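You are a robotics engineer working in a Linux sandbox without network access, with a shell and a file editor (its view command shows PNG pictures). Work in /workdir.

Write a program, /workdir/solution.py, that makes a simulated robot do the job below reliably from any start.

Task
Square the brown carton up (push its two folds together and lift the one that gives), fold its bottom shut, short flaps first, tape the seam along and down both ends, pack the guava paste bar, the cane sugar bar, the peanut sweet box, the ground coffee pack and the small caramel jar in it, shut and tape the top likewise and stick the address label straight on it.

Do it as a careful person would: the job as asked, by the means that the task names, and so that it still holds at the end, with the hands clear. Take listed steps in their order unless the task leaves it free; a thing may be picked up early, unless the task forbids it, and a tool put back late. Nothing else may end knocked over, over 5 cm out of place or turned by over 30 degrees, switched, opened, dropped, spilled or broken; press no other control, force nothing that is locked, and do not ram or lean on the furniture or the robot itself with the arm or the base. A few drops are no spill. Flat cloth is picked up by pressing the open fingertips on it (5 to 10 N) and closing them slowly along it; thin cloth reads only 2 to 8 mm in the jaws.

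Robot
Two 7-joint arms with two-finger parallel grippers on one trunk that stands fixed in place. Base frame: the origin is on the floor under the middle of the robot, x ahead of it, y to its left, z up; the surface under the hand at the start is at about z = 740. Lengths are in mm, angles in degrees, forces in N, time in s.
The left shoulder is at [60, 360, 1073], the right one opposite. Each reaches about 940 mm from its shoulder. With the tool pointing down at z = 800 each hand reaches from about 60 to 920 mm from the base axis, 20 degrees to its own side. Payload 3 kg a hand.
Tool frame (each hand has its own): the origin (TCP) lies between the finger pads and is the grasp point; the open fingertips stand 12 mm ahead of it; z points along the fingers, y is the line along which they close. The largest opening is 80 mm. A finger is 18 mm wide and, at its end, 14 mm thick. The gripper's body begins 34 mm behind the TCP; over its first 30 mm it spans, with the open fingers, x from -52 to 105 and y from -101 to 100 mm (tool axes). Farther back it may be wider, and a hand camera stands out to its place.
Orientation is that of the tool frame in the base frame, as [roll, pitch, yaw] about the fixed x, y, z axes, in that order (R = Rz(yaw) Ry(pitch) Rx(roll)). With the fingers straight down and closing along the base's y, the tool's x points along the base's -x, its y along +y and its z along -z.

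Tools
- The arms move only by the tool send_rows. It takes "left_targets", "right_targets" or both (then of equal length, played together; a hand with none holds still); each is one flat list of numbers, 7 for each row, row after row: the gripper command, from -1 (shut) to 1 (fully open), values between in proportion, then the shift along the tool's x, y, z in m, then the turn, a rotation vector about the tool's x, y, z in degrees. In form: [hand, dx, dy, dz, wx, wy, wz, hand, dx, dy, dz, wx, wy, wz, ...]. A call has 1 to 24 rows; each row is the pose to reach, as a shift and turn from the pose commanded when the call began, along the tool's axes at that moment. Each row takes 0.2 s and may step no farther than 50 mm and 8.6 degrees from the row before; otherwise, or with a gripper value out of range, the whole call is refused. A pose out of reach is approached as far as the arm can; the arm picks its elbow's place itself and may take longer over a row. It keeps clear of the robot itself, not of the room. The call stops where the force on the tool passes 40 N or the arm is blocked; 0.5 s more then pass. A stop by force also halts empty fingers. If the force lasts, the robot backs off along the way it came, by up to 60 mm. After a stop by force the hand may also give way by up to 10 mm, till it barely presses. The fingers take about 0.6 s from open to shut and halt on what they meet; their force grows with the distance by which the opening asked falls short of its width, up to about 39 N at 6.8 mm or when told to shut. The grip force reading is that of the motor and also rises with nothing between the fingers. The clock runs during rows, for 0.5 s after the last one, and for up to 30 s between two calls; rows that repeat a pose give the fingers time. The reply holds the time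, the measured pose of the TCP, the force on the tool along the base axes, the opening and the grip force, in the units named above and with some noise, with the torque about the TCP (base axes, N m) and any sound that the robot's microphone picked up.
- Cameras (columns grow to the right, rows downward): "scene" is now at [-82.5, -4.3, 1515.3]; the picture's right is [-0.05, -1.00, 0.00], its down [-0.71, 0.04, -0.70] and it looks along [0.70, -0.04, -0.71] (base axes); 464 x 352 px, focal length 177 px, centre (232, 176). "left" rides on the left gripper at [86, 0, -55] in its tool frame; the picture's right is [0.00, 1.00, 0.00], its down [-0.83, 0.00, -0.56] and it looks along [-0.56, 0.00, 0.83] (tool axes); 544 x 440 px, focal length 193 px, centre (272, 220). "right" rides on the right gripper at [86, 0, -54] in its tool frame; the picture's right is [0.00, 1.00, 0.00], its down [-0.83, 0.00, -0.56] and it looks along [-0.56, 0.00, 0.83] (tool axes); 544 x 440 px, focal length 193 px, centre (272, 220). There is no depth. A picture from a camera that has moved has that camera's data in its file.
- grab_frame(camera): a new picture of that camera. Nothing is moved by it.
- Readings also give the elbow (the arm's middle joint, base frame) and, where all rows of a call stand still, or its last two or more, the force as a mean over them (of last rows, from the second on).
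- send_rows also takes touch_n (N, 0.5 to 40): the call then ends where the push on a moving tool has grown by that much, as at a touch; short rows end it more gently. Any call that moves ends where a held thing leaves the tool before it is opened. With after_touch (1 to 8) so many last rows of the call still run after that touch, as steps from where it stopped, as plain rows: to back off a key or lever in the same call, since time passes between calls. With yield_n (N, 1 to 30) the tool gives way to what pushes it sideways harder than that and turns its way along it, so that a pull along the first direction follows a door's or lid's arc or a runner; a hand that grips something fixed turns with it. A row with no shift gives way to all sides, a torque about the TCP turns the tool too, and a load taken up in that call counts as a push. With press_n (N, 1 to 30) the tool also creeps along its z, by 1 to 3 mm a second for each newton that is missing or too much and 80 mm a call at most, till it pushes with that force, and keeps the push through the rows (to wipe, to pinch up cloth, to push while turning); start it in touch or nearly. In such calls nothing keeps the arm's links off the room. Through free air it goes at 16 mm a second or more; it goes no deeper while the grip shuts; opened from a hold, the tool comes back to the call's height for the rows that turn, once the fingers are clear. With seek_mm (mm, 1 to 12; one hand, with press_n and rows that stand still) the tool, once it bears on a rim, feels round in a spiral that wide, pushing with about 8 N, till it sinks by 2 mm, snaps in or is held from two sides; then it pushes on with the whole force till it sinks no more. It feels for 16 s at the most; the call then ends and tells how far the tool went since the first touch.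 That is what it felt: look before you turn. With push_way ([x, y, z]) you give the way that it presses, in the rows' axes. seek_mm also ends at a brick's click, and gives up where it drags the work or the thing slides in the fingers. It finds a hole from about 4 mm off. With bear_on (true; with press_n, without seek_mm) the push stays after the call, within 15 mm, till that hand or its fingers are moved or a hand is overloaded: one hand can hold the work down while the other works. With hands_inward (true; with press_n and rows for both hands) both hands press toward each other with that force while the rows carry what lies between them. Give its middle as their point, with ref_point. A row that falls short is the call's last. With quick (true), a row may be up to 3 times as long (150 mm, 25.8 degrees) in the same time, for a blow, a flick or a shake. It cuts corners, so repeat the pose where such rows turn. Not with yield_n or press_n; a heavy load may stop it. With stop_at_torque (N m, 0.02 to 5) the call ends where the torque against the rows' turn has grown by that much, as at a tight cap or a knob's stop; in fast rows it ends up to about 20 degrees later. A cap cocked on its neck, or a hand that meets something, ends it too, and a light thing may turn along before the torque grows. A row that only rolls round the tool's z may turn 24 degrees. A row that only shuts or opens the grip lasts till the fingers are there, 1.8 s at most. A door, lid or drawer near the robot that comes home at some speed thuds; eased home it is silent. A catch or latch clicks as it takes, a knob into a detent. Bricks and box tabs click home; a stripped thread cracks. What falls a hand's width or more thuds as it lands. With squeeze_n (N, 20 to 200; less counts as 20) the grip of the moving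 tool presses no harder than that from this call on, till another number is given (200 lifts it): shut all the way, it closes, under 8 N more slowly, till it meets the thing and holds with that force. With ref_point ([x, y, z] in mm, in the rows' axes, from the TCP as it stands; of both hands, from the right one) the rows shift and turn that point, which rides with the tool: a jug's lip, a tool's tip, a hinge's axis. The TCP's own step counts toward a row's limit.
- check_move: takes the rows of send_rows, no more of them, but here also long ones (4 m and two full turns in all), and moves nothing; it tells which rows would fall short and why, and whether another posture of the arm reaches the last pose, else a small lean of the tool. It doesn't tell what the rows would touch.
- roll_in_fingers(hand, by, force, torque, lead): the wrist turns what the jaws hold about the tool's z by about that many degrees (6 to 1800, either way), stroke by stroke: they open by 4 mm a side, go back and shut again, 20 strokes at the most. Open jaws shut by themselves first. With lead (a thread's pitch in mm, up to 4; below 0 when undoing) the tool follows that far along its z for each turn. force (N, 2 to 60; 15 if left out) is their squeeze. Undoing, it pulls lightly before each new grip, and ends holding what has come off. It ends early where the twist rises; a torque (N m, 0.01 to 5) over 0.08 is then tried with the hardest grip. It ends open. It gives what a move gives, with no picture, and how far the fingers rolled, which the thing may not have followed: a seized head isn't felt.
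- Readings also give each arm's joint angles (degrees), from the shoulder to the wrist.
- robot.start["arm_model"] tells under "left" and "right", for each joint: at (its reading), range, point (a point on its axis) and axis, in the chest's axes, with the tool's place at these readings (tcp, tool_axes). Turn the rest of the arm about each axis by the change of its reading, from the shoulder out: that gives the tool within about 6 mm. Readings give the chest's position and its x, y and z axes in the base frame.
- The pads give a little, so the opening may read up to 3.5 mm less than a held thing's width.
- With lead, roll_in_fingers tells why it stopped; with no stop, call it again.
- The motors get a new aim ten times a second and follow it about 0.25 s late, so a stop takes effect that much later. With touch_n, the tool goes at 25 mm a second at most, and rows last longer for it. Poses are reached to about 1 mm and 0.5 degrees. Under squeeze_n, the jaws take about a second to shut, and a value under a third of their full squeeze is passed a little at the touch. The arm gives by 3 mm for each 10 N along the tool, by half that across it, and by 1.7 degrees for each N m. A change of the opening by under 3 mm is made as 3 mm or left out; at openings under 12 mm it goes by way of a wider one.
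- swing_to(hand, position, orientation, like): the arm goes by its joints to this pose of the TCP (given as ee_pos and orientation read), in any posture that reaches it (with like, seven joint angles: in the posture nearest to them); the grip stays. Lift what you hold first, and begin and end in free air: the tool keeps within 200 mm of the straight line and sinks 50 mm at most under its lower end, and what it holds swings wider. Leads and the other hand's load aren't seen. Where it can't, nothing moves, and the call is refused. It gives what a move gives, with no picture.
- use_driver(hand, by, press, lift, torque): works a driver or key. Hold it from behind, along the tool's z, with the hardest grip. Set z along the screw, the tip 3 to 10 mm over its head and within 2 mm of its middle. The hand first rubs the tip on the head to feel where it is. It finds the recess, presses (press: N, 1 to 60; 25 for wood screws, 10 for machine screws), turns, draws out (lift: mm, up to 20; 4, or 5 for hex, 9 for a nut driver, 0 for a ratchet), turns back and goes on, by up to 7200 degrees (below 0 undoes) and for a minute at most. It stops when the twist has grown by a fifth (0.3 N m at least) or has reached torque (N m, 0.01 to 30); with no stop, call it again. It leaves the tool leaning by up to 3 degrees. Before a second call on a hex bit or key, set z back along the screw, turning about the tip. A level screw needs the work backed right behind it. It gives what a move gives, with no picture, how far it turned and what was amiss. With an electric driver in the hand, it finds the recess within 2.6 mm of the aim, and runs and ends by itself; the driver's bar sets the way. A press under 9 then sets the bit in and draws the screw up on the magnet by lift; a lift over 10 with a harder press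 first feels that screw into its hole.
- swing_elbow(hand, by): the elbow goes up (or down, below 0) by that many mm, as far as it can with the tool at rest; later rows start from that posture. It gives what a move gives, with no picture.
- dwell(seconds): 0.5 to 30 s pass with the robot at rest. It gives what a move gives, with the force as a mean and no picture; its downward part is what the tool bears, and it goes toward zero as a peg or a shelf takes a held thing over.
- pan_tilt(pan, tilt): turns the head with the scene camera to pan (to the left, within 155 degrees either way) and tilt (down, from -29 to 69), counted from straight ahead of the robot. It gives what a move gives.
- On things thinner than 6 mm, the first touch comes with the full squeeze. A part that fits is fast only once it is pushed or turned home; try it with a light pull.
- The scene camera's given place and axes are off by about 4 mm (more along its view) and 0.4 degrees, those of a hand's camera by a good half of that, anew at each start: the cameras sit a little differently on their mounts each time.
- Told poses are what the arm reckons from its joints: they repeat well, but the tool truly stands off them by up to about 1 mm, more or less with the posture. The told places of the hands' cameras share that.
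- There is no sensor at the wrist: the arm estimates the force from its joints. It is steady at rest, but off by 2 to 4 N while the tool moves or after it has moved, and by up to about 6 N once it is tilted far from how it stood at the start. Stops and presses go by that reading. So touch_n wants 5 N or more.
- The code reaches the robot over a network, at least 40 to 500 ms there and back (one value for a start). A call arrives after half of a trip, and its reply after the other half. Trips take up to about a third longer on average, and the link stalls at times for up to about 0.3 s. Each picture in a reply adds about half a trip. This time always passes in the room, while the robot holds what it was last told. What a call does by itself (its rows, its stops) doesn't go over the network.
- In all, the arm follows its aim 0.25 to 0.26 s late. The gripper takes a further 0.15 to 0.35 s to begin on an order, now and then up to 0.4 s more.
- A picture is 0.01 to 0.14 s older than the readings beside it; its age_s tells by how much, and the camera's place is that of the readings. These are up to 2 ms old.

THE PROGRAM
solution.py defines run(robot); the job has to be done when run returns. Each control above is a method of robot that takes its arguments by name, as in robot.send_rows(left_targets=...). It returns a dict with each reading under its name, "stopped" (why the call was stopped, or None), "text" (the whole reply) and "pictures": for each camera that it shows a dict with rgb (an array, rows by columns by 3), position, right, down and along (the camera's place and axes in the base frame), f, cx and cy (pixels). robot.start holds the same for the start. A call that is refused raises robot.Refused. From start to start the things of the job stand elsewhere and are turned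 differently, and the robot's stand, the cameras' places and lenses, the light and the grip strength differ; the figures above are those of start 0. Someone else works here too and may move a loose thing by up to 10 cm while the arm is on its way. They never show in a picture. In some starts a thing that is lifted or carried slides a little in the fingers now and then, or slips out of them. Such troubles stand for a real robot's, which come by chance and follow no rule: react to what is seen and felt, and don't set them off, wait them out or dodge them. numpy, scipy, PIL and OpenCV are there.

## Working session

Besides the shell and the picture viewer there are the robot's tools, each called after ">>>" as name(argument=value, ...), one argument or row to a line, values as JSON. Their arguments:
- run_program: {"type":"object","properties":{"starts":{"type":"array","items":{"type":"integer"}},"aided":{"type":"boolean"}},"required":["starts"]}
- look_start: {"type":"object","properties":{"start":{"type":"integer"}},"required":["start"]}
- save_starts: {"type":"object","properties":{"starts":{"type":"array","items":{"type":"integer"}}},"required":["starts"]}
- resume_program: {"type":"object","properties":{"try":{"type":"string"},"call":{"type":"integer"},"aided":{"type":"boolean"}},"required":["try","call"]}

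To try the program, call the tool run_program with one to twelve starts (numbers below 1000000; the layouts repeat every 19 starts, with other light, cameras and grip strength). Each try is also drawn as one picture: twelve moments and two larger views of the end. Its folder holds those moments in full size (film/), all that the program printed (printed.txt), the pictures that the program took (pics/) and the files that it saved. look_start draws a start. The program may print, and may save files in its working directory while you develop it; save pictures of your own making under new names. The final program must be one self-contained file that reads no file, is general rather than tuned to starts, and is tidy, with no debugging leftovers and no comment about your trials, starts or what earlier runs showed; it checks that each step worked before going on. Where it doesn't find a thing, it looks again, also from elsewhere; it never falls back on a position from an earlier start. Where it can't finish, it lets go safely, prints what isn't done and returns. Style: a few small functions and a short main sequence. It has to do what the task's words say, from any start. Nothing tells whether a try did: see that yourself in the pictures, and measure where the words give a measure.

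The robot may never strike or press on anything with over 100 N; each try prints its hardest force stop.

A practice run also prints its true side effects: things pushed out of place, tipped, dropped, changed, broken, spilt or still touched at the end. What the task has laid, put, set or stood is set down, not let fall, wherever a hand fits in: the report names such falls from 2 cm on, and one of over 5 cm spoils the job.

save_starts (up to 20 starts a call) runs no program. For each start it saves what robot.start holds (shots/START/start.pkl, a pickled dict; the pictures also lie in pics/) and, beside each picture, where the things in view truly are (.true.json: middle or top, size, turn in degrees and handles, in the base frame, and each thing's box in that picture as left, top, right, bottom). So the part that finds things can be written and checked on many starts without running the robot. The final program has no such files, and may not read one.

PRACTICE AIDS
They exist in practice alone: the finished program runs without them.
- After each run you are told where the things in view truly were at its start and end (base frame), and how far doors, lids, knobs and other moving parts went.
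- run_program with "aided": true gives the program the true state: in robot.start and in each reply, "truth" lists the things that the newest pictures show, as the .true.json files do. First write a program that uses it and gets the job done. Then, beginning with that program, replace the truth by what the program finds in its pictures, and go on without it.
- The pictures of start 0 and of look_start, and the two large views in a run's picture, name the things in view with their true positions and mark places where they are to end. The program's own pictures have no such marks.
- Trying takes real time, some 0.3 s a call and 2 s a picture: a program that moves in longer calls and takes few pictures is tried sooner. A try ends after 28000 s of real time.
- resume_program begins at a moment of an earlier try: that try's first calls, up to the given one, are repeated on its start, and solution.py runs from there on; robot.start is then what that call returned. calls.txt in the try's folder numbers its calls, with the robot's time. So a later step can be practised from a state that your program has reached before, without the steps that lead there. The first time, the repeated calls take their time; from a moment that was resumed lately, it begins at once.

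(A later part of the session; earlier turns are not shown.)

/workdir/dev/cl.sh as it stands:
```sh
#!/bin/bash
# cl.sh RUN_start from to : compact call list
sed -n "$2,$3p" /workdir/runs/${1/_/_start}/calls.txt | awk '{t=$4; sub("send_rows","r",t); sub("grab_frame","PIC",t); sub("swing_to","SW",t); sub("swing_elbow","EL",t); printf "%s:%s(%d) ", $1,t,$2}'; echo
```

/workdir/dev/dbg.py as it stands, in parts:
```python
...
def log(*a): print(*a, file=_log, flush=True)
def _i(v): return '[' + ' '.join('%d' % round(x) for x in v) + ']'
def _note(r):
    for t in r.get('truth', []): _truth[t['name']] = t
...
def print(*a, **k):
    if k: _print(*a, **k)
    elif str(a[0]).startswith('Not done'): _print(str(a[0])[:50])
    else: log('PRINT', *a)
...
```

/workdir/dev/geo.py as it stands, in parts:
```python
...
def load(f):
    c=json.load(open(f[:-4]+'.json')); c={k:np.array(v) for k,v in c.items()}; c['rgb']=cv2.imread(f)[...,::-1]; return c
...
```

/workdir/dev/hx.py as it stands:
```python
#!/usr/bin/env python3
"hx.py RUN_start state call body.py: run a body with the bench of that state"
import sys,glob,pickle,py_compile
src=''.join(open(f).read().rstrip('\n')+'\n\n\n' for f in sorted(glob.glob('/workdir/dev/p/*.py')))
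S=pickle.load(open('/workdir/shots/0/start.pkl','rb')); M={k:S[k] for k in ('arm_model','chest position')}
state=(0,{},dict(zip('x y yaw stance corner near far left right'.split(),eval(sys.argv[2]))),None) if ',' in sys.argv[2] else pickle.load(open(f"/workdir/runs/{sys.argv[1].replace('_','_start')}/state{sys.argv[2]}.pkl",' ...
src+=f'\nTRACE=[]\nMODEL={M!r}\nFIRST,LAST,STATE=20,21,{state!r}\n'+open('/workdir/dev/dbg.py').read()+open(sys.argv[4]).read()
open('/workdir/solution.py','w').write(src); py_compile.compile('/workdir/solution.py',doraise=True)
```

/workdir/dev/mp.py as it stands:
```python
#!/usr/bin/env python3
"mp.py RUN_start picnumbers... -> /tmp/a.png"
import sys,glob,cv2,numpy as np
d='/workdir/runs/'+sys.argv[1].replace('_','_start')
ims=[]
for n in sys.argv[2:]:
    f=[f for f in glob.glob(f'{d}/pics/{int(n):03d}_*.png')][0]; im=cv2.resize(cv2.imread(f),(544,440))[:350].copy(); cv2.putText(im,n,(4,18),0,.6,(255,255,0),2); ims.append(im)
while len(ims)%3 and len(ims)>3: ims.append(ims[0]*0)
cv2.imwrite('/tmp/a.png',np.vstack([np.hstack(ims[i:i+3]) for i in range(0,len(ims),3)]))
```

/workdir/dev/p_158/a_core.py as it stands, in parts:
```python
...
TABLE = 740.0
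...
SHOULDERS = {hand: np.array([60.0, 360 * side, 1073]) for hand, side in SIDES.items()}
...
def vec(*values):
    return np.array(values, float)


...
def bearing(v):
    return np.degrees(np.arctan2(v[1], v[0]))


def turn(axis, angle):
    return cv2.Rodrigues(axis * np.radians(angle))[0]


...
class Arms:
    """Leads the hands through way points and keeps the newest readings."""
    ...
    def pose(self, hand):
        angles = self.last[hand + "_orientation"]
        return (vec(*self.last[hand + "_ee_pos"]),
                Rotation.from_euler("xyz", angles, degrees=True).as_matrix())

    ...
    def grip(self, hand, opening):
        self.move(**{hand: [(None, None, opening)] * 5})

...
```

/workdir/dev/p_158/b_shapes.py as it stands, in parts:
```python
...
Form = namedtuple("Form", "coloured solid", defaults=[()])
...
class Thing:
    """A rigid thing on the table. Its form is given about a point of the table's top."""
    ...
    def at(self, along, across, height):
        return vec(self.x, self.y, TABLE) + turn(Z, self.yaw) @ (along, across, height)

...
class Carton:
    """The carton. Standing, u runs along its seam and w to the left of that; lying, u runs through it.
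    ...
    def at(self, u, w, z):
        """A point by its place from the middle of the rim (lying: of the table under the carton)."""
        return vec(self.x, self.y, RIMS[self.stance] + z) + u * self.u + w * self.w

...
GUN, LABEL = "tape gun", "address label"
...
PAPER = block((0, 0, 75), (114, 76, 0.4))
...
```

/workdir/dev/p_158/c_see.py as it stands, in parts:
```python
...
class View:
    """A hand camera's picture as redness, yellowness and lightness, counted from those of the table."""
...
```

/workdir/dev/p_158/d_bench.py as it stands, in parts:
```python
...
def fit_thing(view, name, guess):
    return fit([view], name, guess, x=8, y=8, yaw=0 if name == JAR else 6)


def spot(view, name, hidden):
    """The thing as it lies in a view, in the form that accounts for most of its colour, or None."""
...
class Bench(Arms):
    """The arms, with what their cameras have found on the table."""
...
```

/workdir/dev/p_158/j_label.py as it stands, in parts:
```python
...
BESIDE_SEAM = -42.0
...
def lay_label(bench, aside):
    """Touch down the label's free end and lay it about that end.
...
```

View /tmp/a.png

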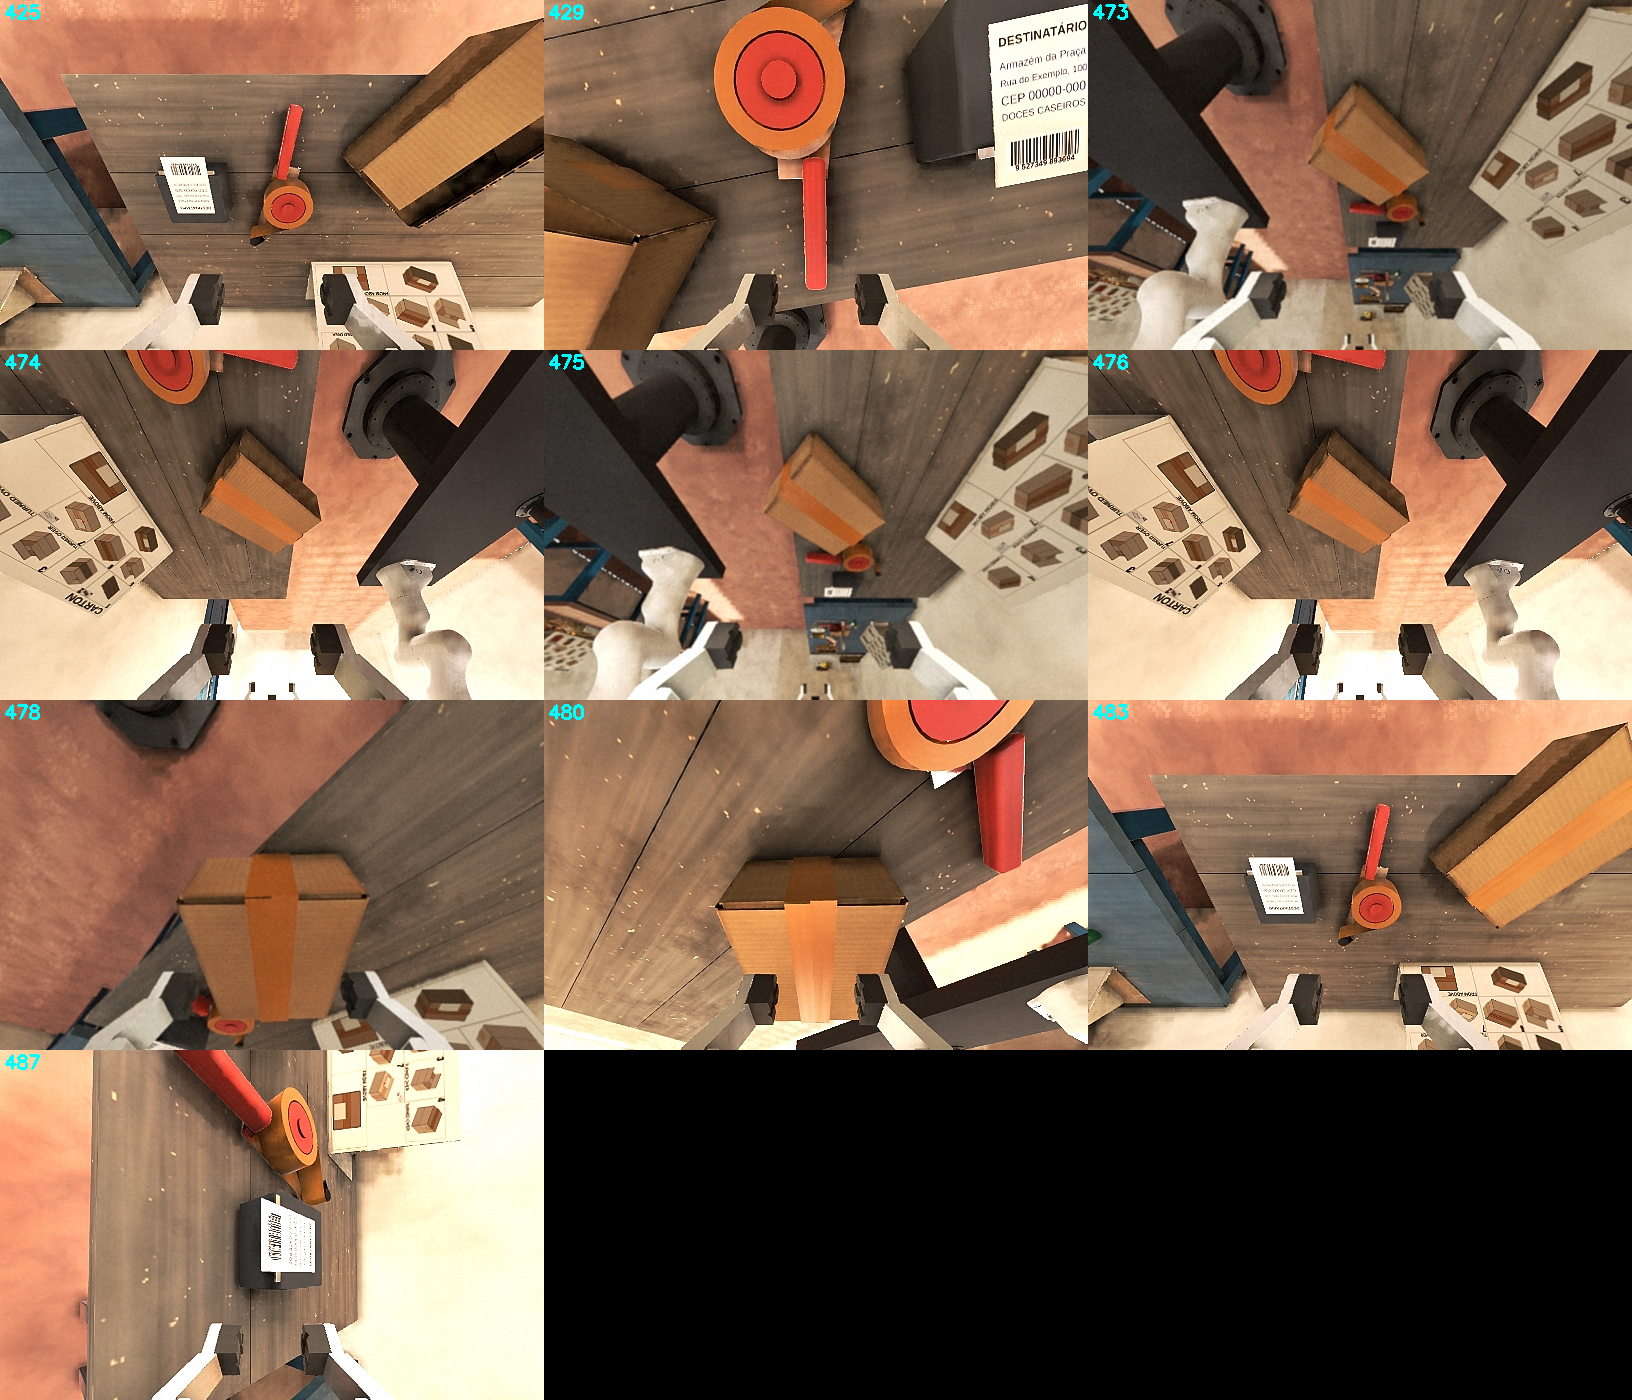

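```bash
cd /workdir/dev; ls ../runs/159_start169/pics | grep png | awk -F_ '$1>=487 && $1<=600' | tr '\n' ' '; ./mp.py 159_169 $(ls ../runs/159_start169/pics | cut -c1-3 | sort -u | awk '$1>487' | head -4 | tr '\n' ' '); ./cl.sh 159_169 425 452
```

```text
487_right.png 502_right.png 542_right.png 556_left.png 557_right.png 560_left.png 561_right.png 574_left.png 575_right.png 579_left.png 580_right.png 593_left.png 594_right.png 597_left.png 598_right.png 425:PIC(893) 426:SW(896) 427:SW(900) 428:PIC(900) 429:SW(902) 430:r(904) 431:PIC(904) 432:r(906) 433:r(907) 434:r(909) 435:r(910) 436:r(914) 437:r(915) 438:SW(919) 439:SW(922) 440:r(925) 441:r(929) 442:r(933) 443:r(935) 444:r(937) 445:r(940) 446:PIC(940) 447:SW(945) 448:r(946) 449:r(949) 450:r(949) 451:r(950) 452:r(952) 
```

View /tmp/a.png

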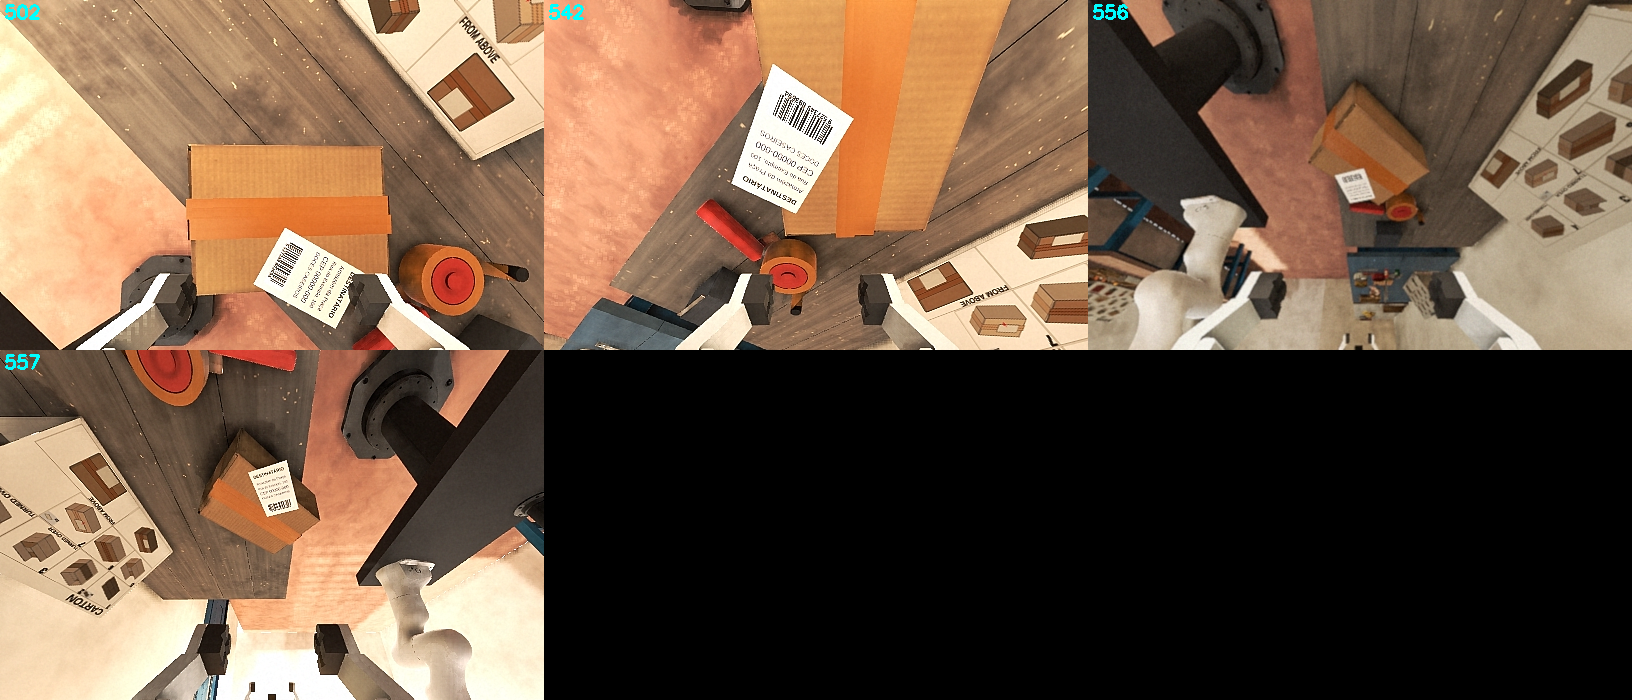

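```bash
cd /workdir/dev; cat > x4.py <<'EOF'

_c2=Arms.call
def call2(self,tool,hands,**a):
    r=_c2(self,tool,hands,**a); _truth.pop('address label',0)
    for cam in ('right','scene'): _note(self.robot.grab_frame(camera=cam))
    t=_truth.get('address label'); p,R=self.pose('right')
    if t: log('      LABEL in tool',_i(R.T@(vec(*t['centre'])-p)),'yaw',t['yaw']+90,'tilt',t['tilt'],t.get('size'))
    return r
Arms.call=call2
def run(robot):
    bench=Bench(robot); bench.aim['right']=(*bench.pose('right'),0); aside=np.interp(0-bearing(vec(695,-485,0)-SHOULDERS['right']),(-10,46),(48,16))
    bench.grip('right',0)
    lay_label(bench,aside)
EOF
./hx.py 159_169 "626,-42.5,-41,'upright',90,90,90,90,90" 437 x4.py
```

```text
{'x': 626, 'y': -42.5, 'yaw': -41, 'stance': 'upright', 'corner': 90, 'near': 90, 'far': 90, 'left': 90, 'right': 90}
```

>>> resume_program(
  try="159_start169",
  call=437,
  aided=true,
)

```text
start 169: the program ran to its end; ended at 948 s after 27 calls; force stops 2, the hardest at 48 N; side effects: gift peanut on the floor; gift coffee on the floor; picture: runs/160_start169/film.png
truly, at the start (base frame, mm): guava paste bar middle [888.0, 256.0, 756.0], turned 135.0 degrees; brown carton inside top [665.0, 75.0, 828.0], turned -90.0 degrees; cane sugar bar middle [648.0, 271.0, 754.0], turned -12.0 degrees; peanut sweet box middle [821.0, 438.0, 757.0], turned -116.0 degrees; ground coffee pack middle [712.0, 410.0, 759.0], turned -14.0 degrees; small caramel jar middle [658.0, 490.0, 770.0], turned -168.0 degrees; address label middle [695.0, -485.0, 815.0], turned -90.0 degrees; brown carton back bottom flap middle [616.0, -95.0, 752.0], turned to 0.0 degrees (shut 90.0, open 0.0); brown carton front bottom flap middle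 [616.0, 75.0, 742.0], turned to 0.0 degrees (shut 90.0, open 0.0); brown carton left bottom flap middle [620.0, 110.0, 749.0], turned to 0.0 degrees (shut 90.0, open 0.0); brown carton back wall middle [710.0, -95.0, 752.0], turned to 178.0 degrees (shut 90.0, open 0.0); brown carton left wall middle [710.0, 110.0, 749.0], turned to 2.0 degrees (shut 90.0, open 0.0); brown carton back top flap middle [804.0, -95.0, 752.0], turned to 0.0 degrees (shut 90.0, open 0.0); red tape gun middle [724.0, -316.0, 769.0], turned 2.0 degrees; brown carton left top flap middle [800.0, 110.0, 749.0], turned to 0.0 degrees (shut 90.0, open 0.0); brown carton front top flap middle [804.0, 75.0, 742.0], turned to 0.0 degrees (shut 90.0, open 0.0)
truly, at the end (base frame, mm): guava paste bar middle [377.0, -5.0, 36.0], turned -140.0 degrees; brown carton inside top [380.0, 63.0, 118.0], turned 78.0 degrees; cane sugar bar middle [416.0, 151.0, 33.0], turned 168.0 degrees; peanut sweet box middle [364.0, 90.0, 59.0], turned -80.0 degrees; ground coffee pack middle [320.0, 68.0, 44.0], turned -12.0 degrees; small caramel jar middle [422.0, 82.0, 45.0], turned 160.0 degrees; address label middle [620.0, -73.0, 740.0], turned -138.0 degrees; red tape gun middle [759.0, -327.0, 769.0], turned -7.0 degrees
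truly, parts that move: brown carton back bottom flap turns from 90 (shut) to 0 (open) degrees: 0 at the start, -89.7 to 90.3 on the way, 90.1 at the end; brown carton front bottom flap turns from 90 (shut) to 0 (open) degrees: 0 at the start, -109.3 to 90.3 on the way, 90.1 at the end; brown carton left bottom flap turns from 90 (shut) to 0 (open) degrees: 0 at the start, 0 to 127.7 on the way, 89.8 at the end; brown carton back wall turns from 90 (shut) to 0 (open) degrees: 178 at the start, 45 to 178 on the way, 91.2 at the end; brown carton left wall turns from 90 (shut) to 0 (open) degrees: 2 at the start, 2 to 135 on the way, 88.8 at the end; brown carton back top flap turns from 90 (shut) to 0 (open) degrees: 0 at the start, -109.7 to 90.3 on the way, 63.2 at the end; brown carton left top flap turns from 90 (shut) to 0 (open) degrees: 0 at the start, -99.6 to 130.5 on the way, 87.8 at the end; brown carton front top flap turns from 90 (shut) to 0 (open) degrees: 0 at the start, -89.9 to 90.3 on the way, 41.7 at the end
```

```bash
cd /workdir/dev; cut -c1-200 ../runs/160_start169/log.txt; ls ../runs/160_start169/pics | grep png | tr '\n' ' '
```

```text
  438 t918 grip>call2 r[610 -482 1066] F[-3 1 0] w0.4
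      LABEL in tool [-35 -9 43] yaw 1.0 tilt 51 [76.0, 114.0, 0.0]
  441 t923 arrive>call2 r[640 -300 1080] F[-1 1 -1] w0.4 q[-8 6 15 110 -2 64 -83]
      LABEL in tool [-36 1 45] yaw 180.0 tilt 90 [76.0, 114.0, 0.0]
  444 t927 arrive>call2 r[602 -77 1043] F[-1 0 0] w0.4 q[-3 4 26 128 -90 10 -134]
      LABEL in tool [-37 -6 44] yaw -41.0 tilt 63 [76.0, 114.0, 0.0]
  447 t930 lay_label>call2 r[601 -76 952] F[-2 0 0] w0.4
      LABEL in tool [-37 -7 44] yaw -41.0 tilt 63 [76.0, 114.0, 0.0]
  450 t935 lay_label>call2 r[568 -49 886] F[-3 1 -1] w0.4
      LABEL in tool [-36 -6 44] yaw -41.0 tilt 63 [76.0, 114.0, 0.0]
  453 t938 lay_label>call2 r[595 -70 865] F[0 0 1] w56.4
      LABEL in tool [-29 -26 52] yaw -40.0 tilt 91 [76.0, 114.0, 0.0]
  456 t941 press>call2 r[596 -71 845] F[-3 0 1] w56.4
      LABEL in tool [-48 27 92] yaw -48.0 tilt 180 [76.0, 114.0, 0.0]
  459 t943 lay_label>call2 r[586 -63 844] F[0 1 -2] w80.0
      LABEL in tool [-48 40 91] yaw -48.0 tilt 180 [76.0, 114.0, 0.0]
  462 t948 lay_label>call2 r[568 -48 986] F[-3 0 -2] w80.0
      LABEL in tool [-134 35 212] yaw -48.0 tilt 180 [76.0, 114.0, 0.0]
494_right.png 495_scene.png 497_right.png 498_scene.png 500_right.png 501_scene.png 503_right.png 504_scene.png 506_right.png 507_scene.png 509_right.png 510_scene.png 512_right.png 513_scene.png 515_right.png 516_scene.png 518_right.png 519_scene.png 
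```

```bash
cd /workdir/dev; cat ld.py | head -20; cat > t67.py <<'EOF'
from ld import *
def pic(d,n):
    f=glob.glob(f'/workdir/runs/{d}/pics/{n:03d}_*.png')[0]; j=json.load(open(f[:-3]+'json')); j['rgb']=cv2.imread(f)[...,::-1]; return j
import glob
a=pic('159_start169',483); print({k:v for k,v in a.items() if k!='rgb'})
EOF
python3 t67.py; ls ../runs/159_start169/film
```

```text
import sys,json,glob,time
for f in sorted(glob.glob('/workdir/dev/p/*.py')): exec(open(f).read())
np.set_printoptions(precision=2,suppress=True,linewidth=200)
def pic(f):
    c=json.load(open(f[:-4]+'.json')); c={k:np.array(v) for k,v in c.items()}; c['rgb']=cv2.imread(f)[...,::-1]; return c
def V(run,n): return View(pic(glob.glob(f'/workdir/runs/{run}_*/pics/{n:03d}_*.png')[0]))
def g(a,lo,hi): return cv2.cvtColor(np.uint8(np.clip((a-lo)/(hi-lo),0,1)*255),cv2.COLOR_GRAY2BGR)
{'position': [534.4, -330.8, 1154.5], 'right': [-0.0014, 1.0, 0.0007], 'down': [0.8254, 0.0007, 0.5645], 'along': [0.5645, 0.0014, -0.8254], 'f': 193.2, 'cx': 272.0, 'cy': 220.0, 'age_s': 0.12}
00_0s.png
01_37s.png
02_86s.png
03_132s.png
04_186s.png
05_302s.png
06_429s.png
07_656s.png
08_771s.png
09_903s.png
10_1113s.png
11_1246s.png
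```

```bash
cd /workdir/dev; cat > t67.py <<'EOF'
from ld import *
def W(s,n): return View(pic(glob.glob(f'/workdir/runs/159_start{s}/pics/{n:03d}_*.png')[0]))
v=W(169,483); t=spot(v,LABEL,[]); print(t.x,t.y,t.yaw)
v=W(169,487); t2,s=fit_thing(v,LABEL,t); print(t2.x,t2.y,t2.yaw,s)
v=W(169,502); c=Carton(626,-42.5,-41,'upright'); x,y,z=c.at(0,BESIDE_SEAM,2)
t3,s=fit_thing(v,LABEL,Thing(x,y,c.yaw,Form([PAPER._replace(middle=(z-TABLE)*Z)]))); print(t3.x,t3.y,t3.yaw,s, v.picture['position'])
EOF
python3 t67.py; python3 -c "
import cv2
a=cv2.imread('/workdir/runs/159_start169/pics/487_right.png');b=cv2.imread('/workdir/runs/159_start169/pics/502_right.png')
import numpy as np
cv2.imwrite('/tmp/a.png',np.hstack([cv2.resize(a[120:360,160:400],None,fx=3,fy=3),cv2.resize(b[120:360,170:410],None,fx=3,fy=3)]))"
```

```text
691.5 -486.5 -0.375
695.5 -480.75 0.75 0.998446364834227
594.1955207823987 -109.19780236935642 -72.3125 0.9827688960746755 [ 587.7  -17.1 1079.4]
```

View /tmp/a.png

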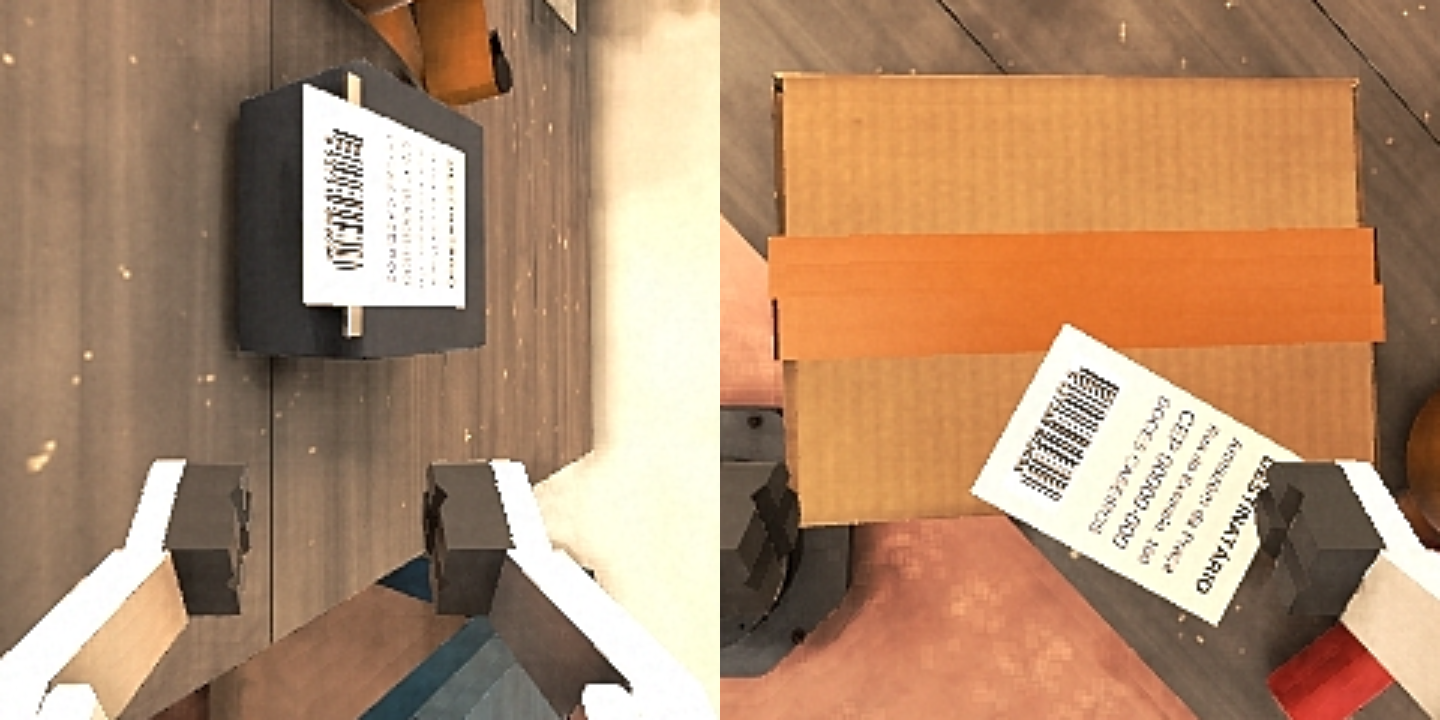

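```bash
cd /workdir/dev; diff p_148/j_label.py p/j_label.py; ls ../runs | grep -E "^15[0-2]"; cat ../runs/152_*/log.txt | cut -c1-170 | tail -40
```

```text
33c33
<     The jaws then open wide, which takes the finger that it sticks to down to the carton and peels it off.
---
>     The hand then comes upright and holds it down with its free finger while the finger that it sticks to opens.
36d35
<     R = along_label(carton.u, 55, aside)
38,39c37,39
<     def held(u, z):
<         return carton.at(u, BESIDE_SEAM, z), R
---
>     def held(u, z, slope=55, opening=0):
>         R = along_label(carton.u, slope, aside)
>         return carton.at(u, BESIDE_SEAM, z) + opening / 2 * R[:, 1], R, opening
42c42
<     bench.swing("right", *held(4, 200), [-5, 17, 38, 120, -100, 22, -120])
---
>     bench.swing("right", *held(4, 200)[:2], [-5, 17, 38, 120, -100, 22, -120])
45,47c45,49
<     bench.move(right=[(*held(0.37 * opening - 39, 43), opening) for opening in range(14, 71, 4)])
<     bench.move(right=[held(-48, 43), held(-70, 55)], step=2.5)
<     bench.move(right=held(-123, 148), step=10)
---
>     bench.move(right=[held(*place) for place in np.linspace((-39, 43, 55, 14), (-33, 24, 94, 56), 13)])
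>     bench.press("right", 8, -Z, rows=7)
>     p, R, _ = bench.aim["right"]
>     bench.move(right=[(p - back * carton.u, R, 56 + 2 * back) for back in (2, 4, 6, 8, 10, 12, 12, 12)])
>     bench.move(right=held(-80, 140, 85, 80), step=10)
150_start165
151_start165
152_start165
FIT 424 address  1.00 698 -436 0 | err 2.5 -1.0 0.0 tilt 0
FELT room addres 255
  425 t858 take_label r[611 -436 825] F[0 -1 -2] w29.8
  426 t859 take_label r[648 -436 826] F[-1 0 -3] w30.1
  427 t861 take_label r[650 -435 837] F[3 -1 -1] w0.3
  428 t862 take_label r[648 -436 852] F[0 1 -3] w0.3
  429 t866 take_label r[611 -436 966] F[0 -1 -2] w0.3
  430 t867 take_label r[611 -436 1066] F[0 0 -3] w0.3
aside 38.72124897198297
  431 t870 swing l[716 100 903] F[-2 0 -1] w80.0 q[-2 53 25 68 12 78 -120]
  432 t874 lay_label>swing r[640 -300 1080] F[2 -1 -1] w0.3 q[-8 6 15 110 -2 64 -83]
  433 t878 lay_label>swing r[603 -30 1043] F[1 0 -2] w0.3 q[-4 9 33 124 -93 16 -128]
  434 t880 lay_label r[602 -30 952] F[0 1 -2] w0.3
   LABEL [29 -41 62] 0.4399999999999977 63 tcp [3 -42 109]
  436 t885 lay_label r[571 -1 885] F[0 0 -1] w0.3
   LABEL [7 -40 24] -0.5600000000000023 16 tcp [-39 -42 42]
  438 t886 lay_label r[579 -9 888] F[0 0 -3] w21.4
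   LABEL [7 -40 25] -0.5600000000000023 27 tcp [-28 -42 45]
  440 t887 lay_label r[584 -13 884] F[1 1 -2] w31.0
   LABEL [7 -40 25] -0.5600000000000023 28 tcp [-22 -42 41]
  442 t889 lay_label r[589 -18 877] F[1 0 -3] w41.9
   LABEL [5 -40 25] -0.5600000000000023 28 tcp [-14 -42 34]
  444 t890 lay_label r[594 -22 868] F[0 -1 -2] w53.1
   LABEL [6 -41 24] -0.5600000000000023 21 tcp [-8 -42 26]
  446 t891 lay_label r[596 -24 865] F[0 -1 -3] w56.0
   LABEL [8 -39 22] 0.4399999999999977 25 tcp [-5 -42 22]
  448 t894 lay_label>press r[596 -24 862] F[-2 -2 8] w55.7
   LABEL [10 -39 21] 0.4399999999999977 15 tcp [-5 -42 19]
  450 t895 lay_label r[594 -21 862] F[3 -3 10] w68.8
   LABEL [10 -39 17] 1.4399999999999977 10 tcp [-9 -41 19]
  452 t896 lay_label r[590 -18 862] F[4 -5 10] w80.0
   LABEL [7 -39 4] 1.4399999999999977 5 tcp [-14 -41 19]
  454 t898 lay_label r[586 -14 862] F[6 -5 9] w80.0
   LABEL [2 -39 4] 0.4399999999999977 5 tcp [-19 -42 19]
  456 t899 lay_label r[582 -11 862] F[5 -6 10] w80.0
   LABEL [-4 -39 4] 0.4399999999999977 5 tcp [-25 -42 19]
  458 t902 lay_label r[570 -1 985] F[0 -1 -1] w80.0
   LABEL [-5 -40 2] 0.4399999999999977 0 tcp [-40 -42 142]
FIT 460 address  0.99 601 -26 -42 | err 2.9 -2.9 -0.1 tilt 0
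on top True
```

```bash
cd /workdir/dev; cat > t68.py <<'EOF'
from ld import *
import re
for d in sorted(glob.glob('/workdir/runs/14[1-6]_*')+glob.glob('/workdir/runs/158_*')):
    try: L=open(d+'/log.txt').read()
    except: continue
    if 'STEP 21' not in L: continue
    a=L[:L.index('STEP 21')]; cs_=re.findall(r'FIT \d+ card \S+ upright (\S+) (\S+) (\S+)',a); l=re.findall(r'FIT \d+ address +\S+ (\S+) (\S+) (\S+) \| err (\S+) (\S+)',a)
    if not cs_: continue
    x,y,yaw=map(float,cs_[-1]); lx,ly,lyaw,ex,ey=map(float,l[-1]); p=turn(Z,-yaw)@vec(lx-ex-x,ly-ey-y,0)
    print(d[-12:],p[:2].round(),round(lyaw-yaw,1),'pick err',l[1][3:],'n',len(l))
EOF
python3 t68.py
```

```text
146_start144 [  2. -40.] -0.1 pick err ('1.0', '1.0') n 4
146_start145 [ 14. -42.] 0.1 pick err ('-1.0', '0.0') n 4
146_start146 [  5. -42.] 0.5 pick err ('-0.5', '0.0') n 4
146_start147 [  2. -42.] -0.2 pick err ('0.0', '1.2') n 4
146_start148 [ 17. -41.] -0.5 pick err ('0.0', '-3.0') n 4
146_start149 [  2. -43.] 0.6 pick err ('-2.2', '-0.5') n 4
146_start150 [  1. -39.] 0.3 pick err ('3.0', '-2.0') n 4
146_start151 [  1. -41.] -0.2 pick err ('-0.2', '3.0') n 4
146_start152 [ -1. -41.] 0.7 pick err ('1.0', '1.5') n 4
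146_start153 [  5. -46.] -1.2 pick err ('-2.5', '0.2') n 4
146_start154 [ 13. -40.] 0.1 pick err ('-0.5', '0.0') n 4
146_start155 [  9. -43.] -0.4 pick err ('0.0', '-1.0') n 4
158_start137 [  2. -44.] 0.0 pick err ('-1.5', '1.8') n 3
```

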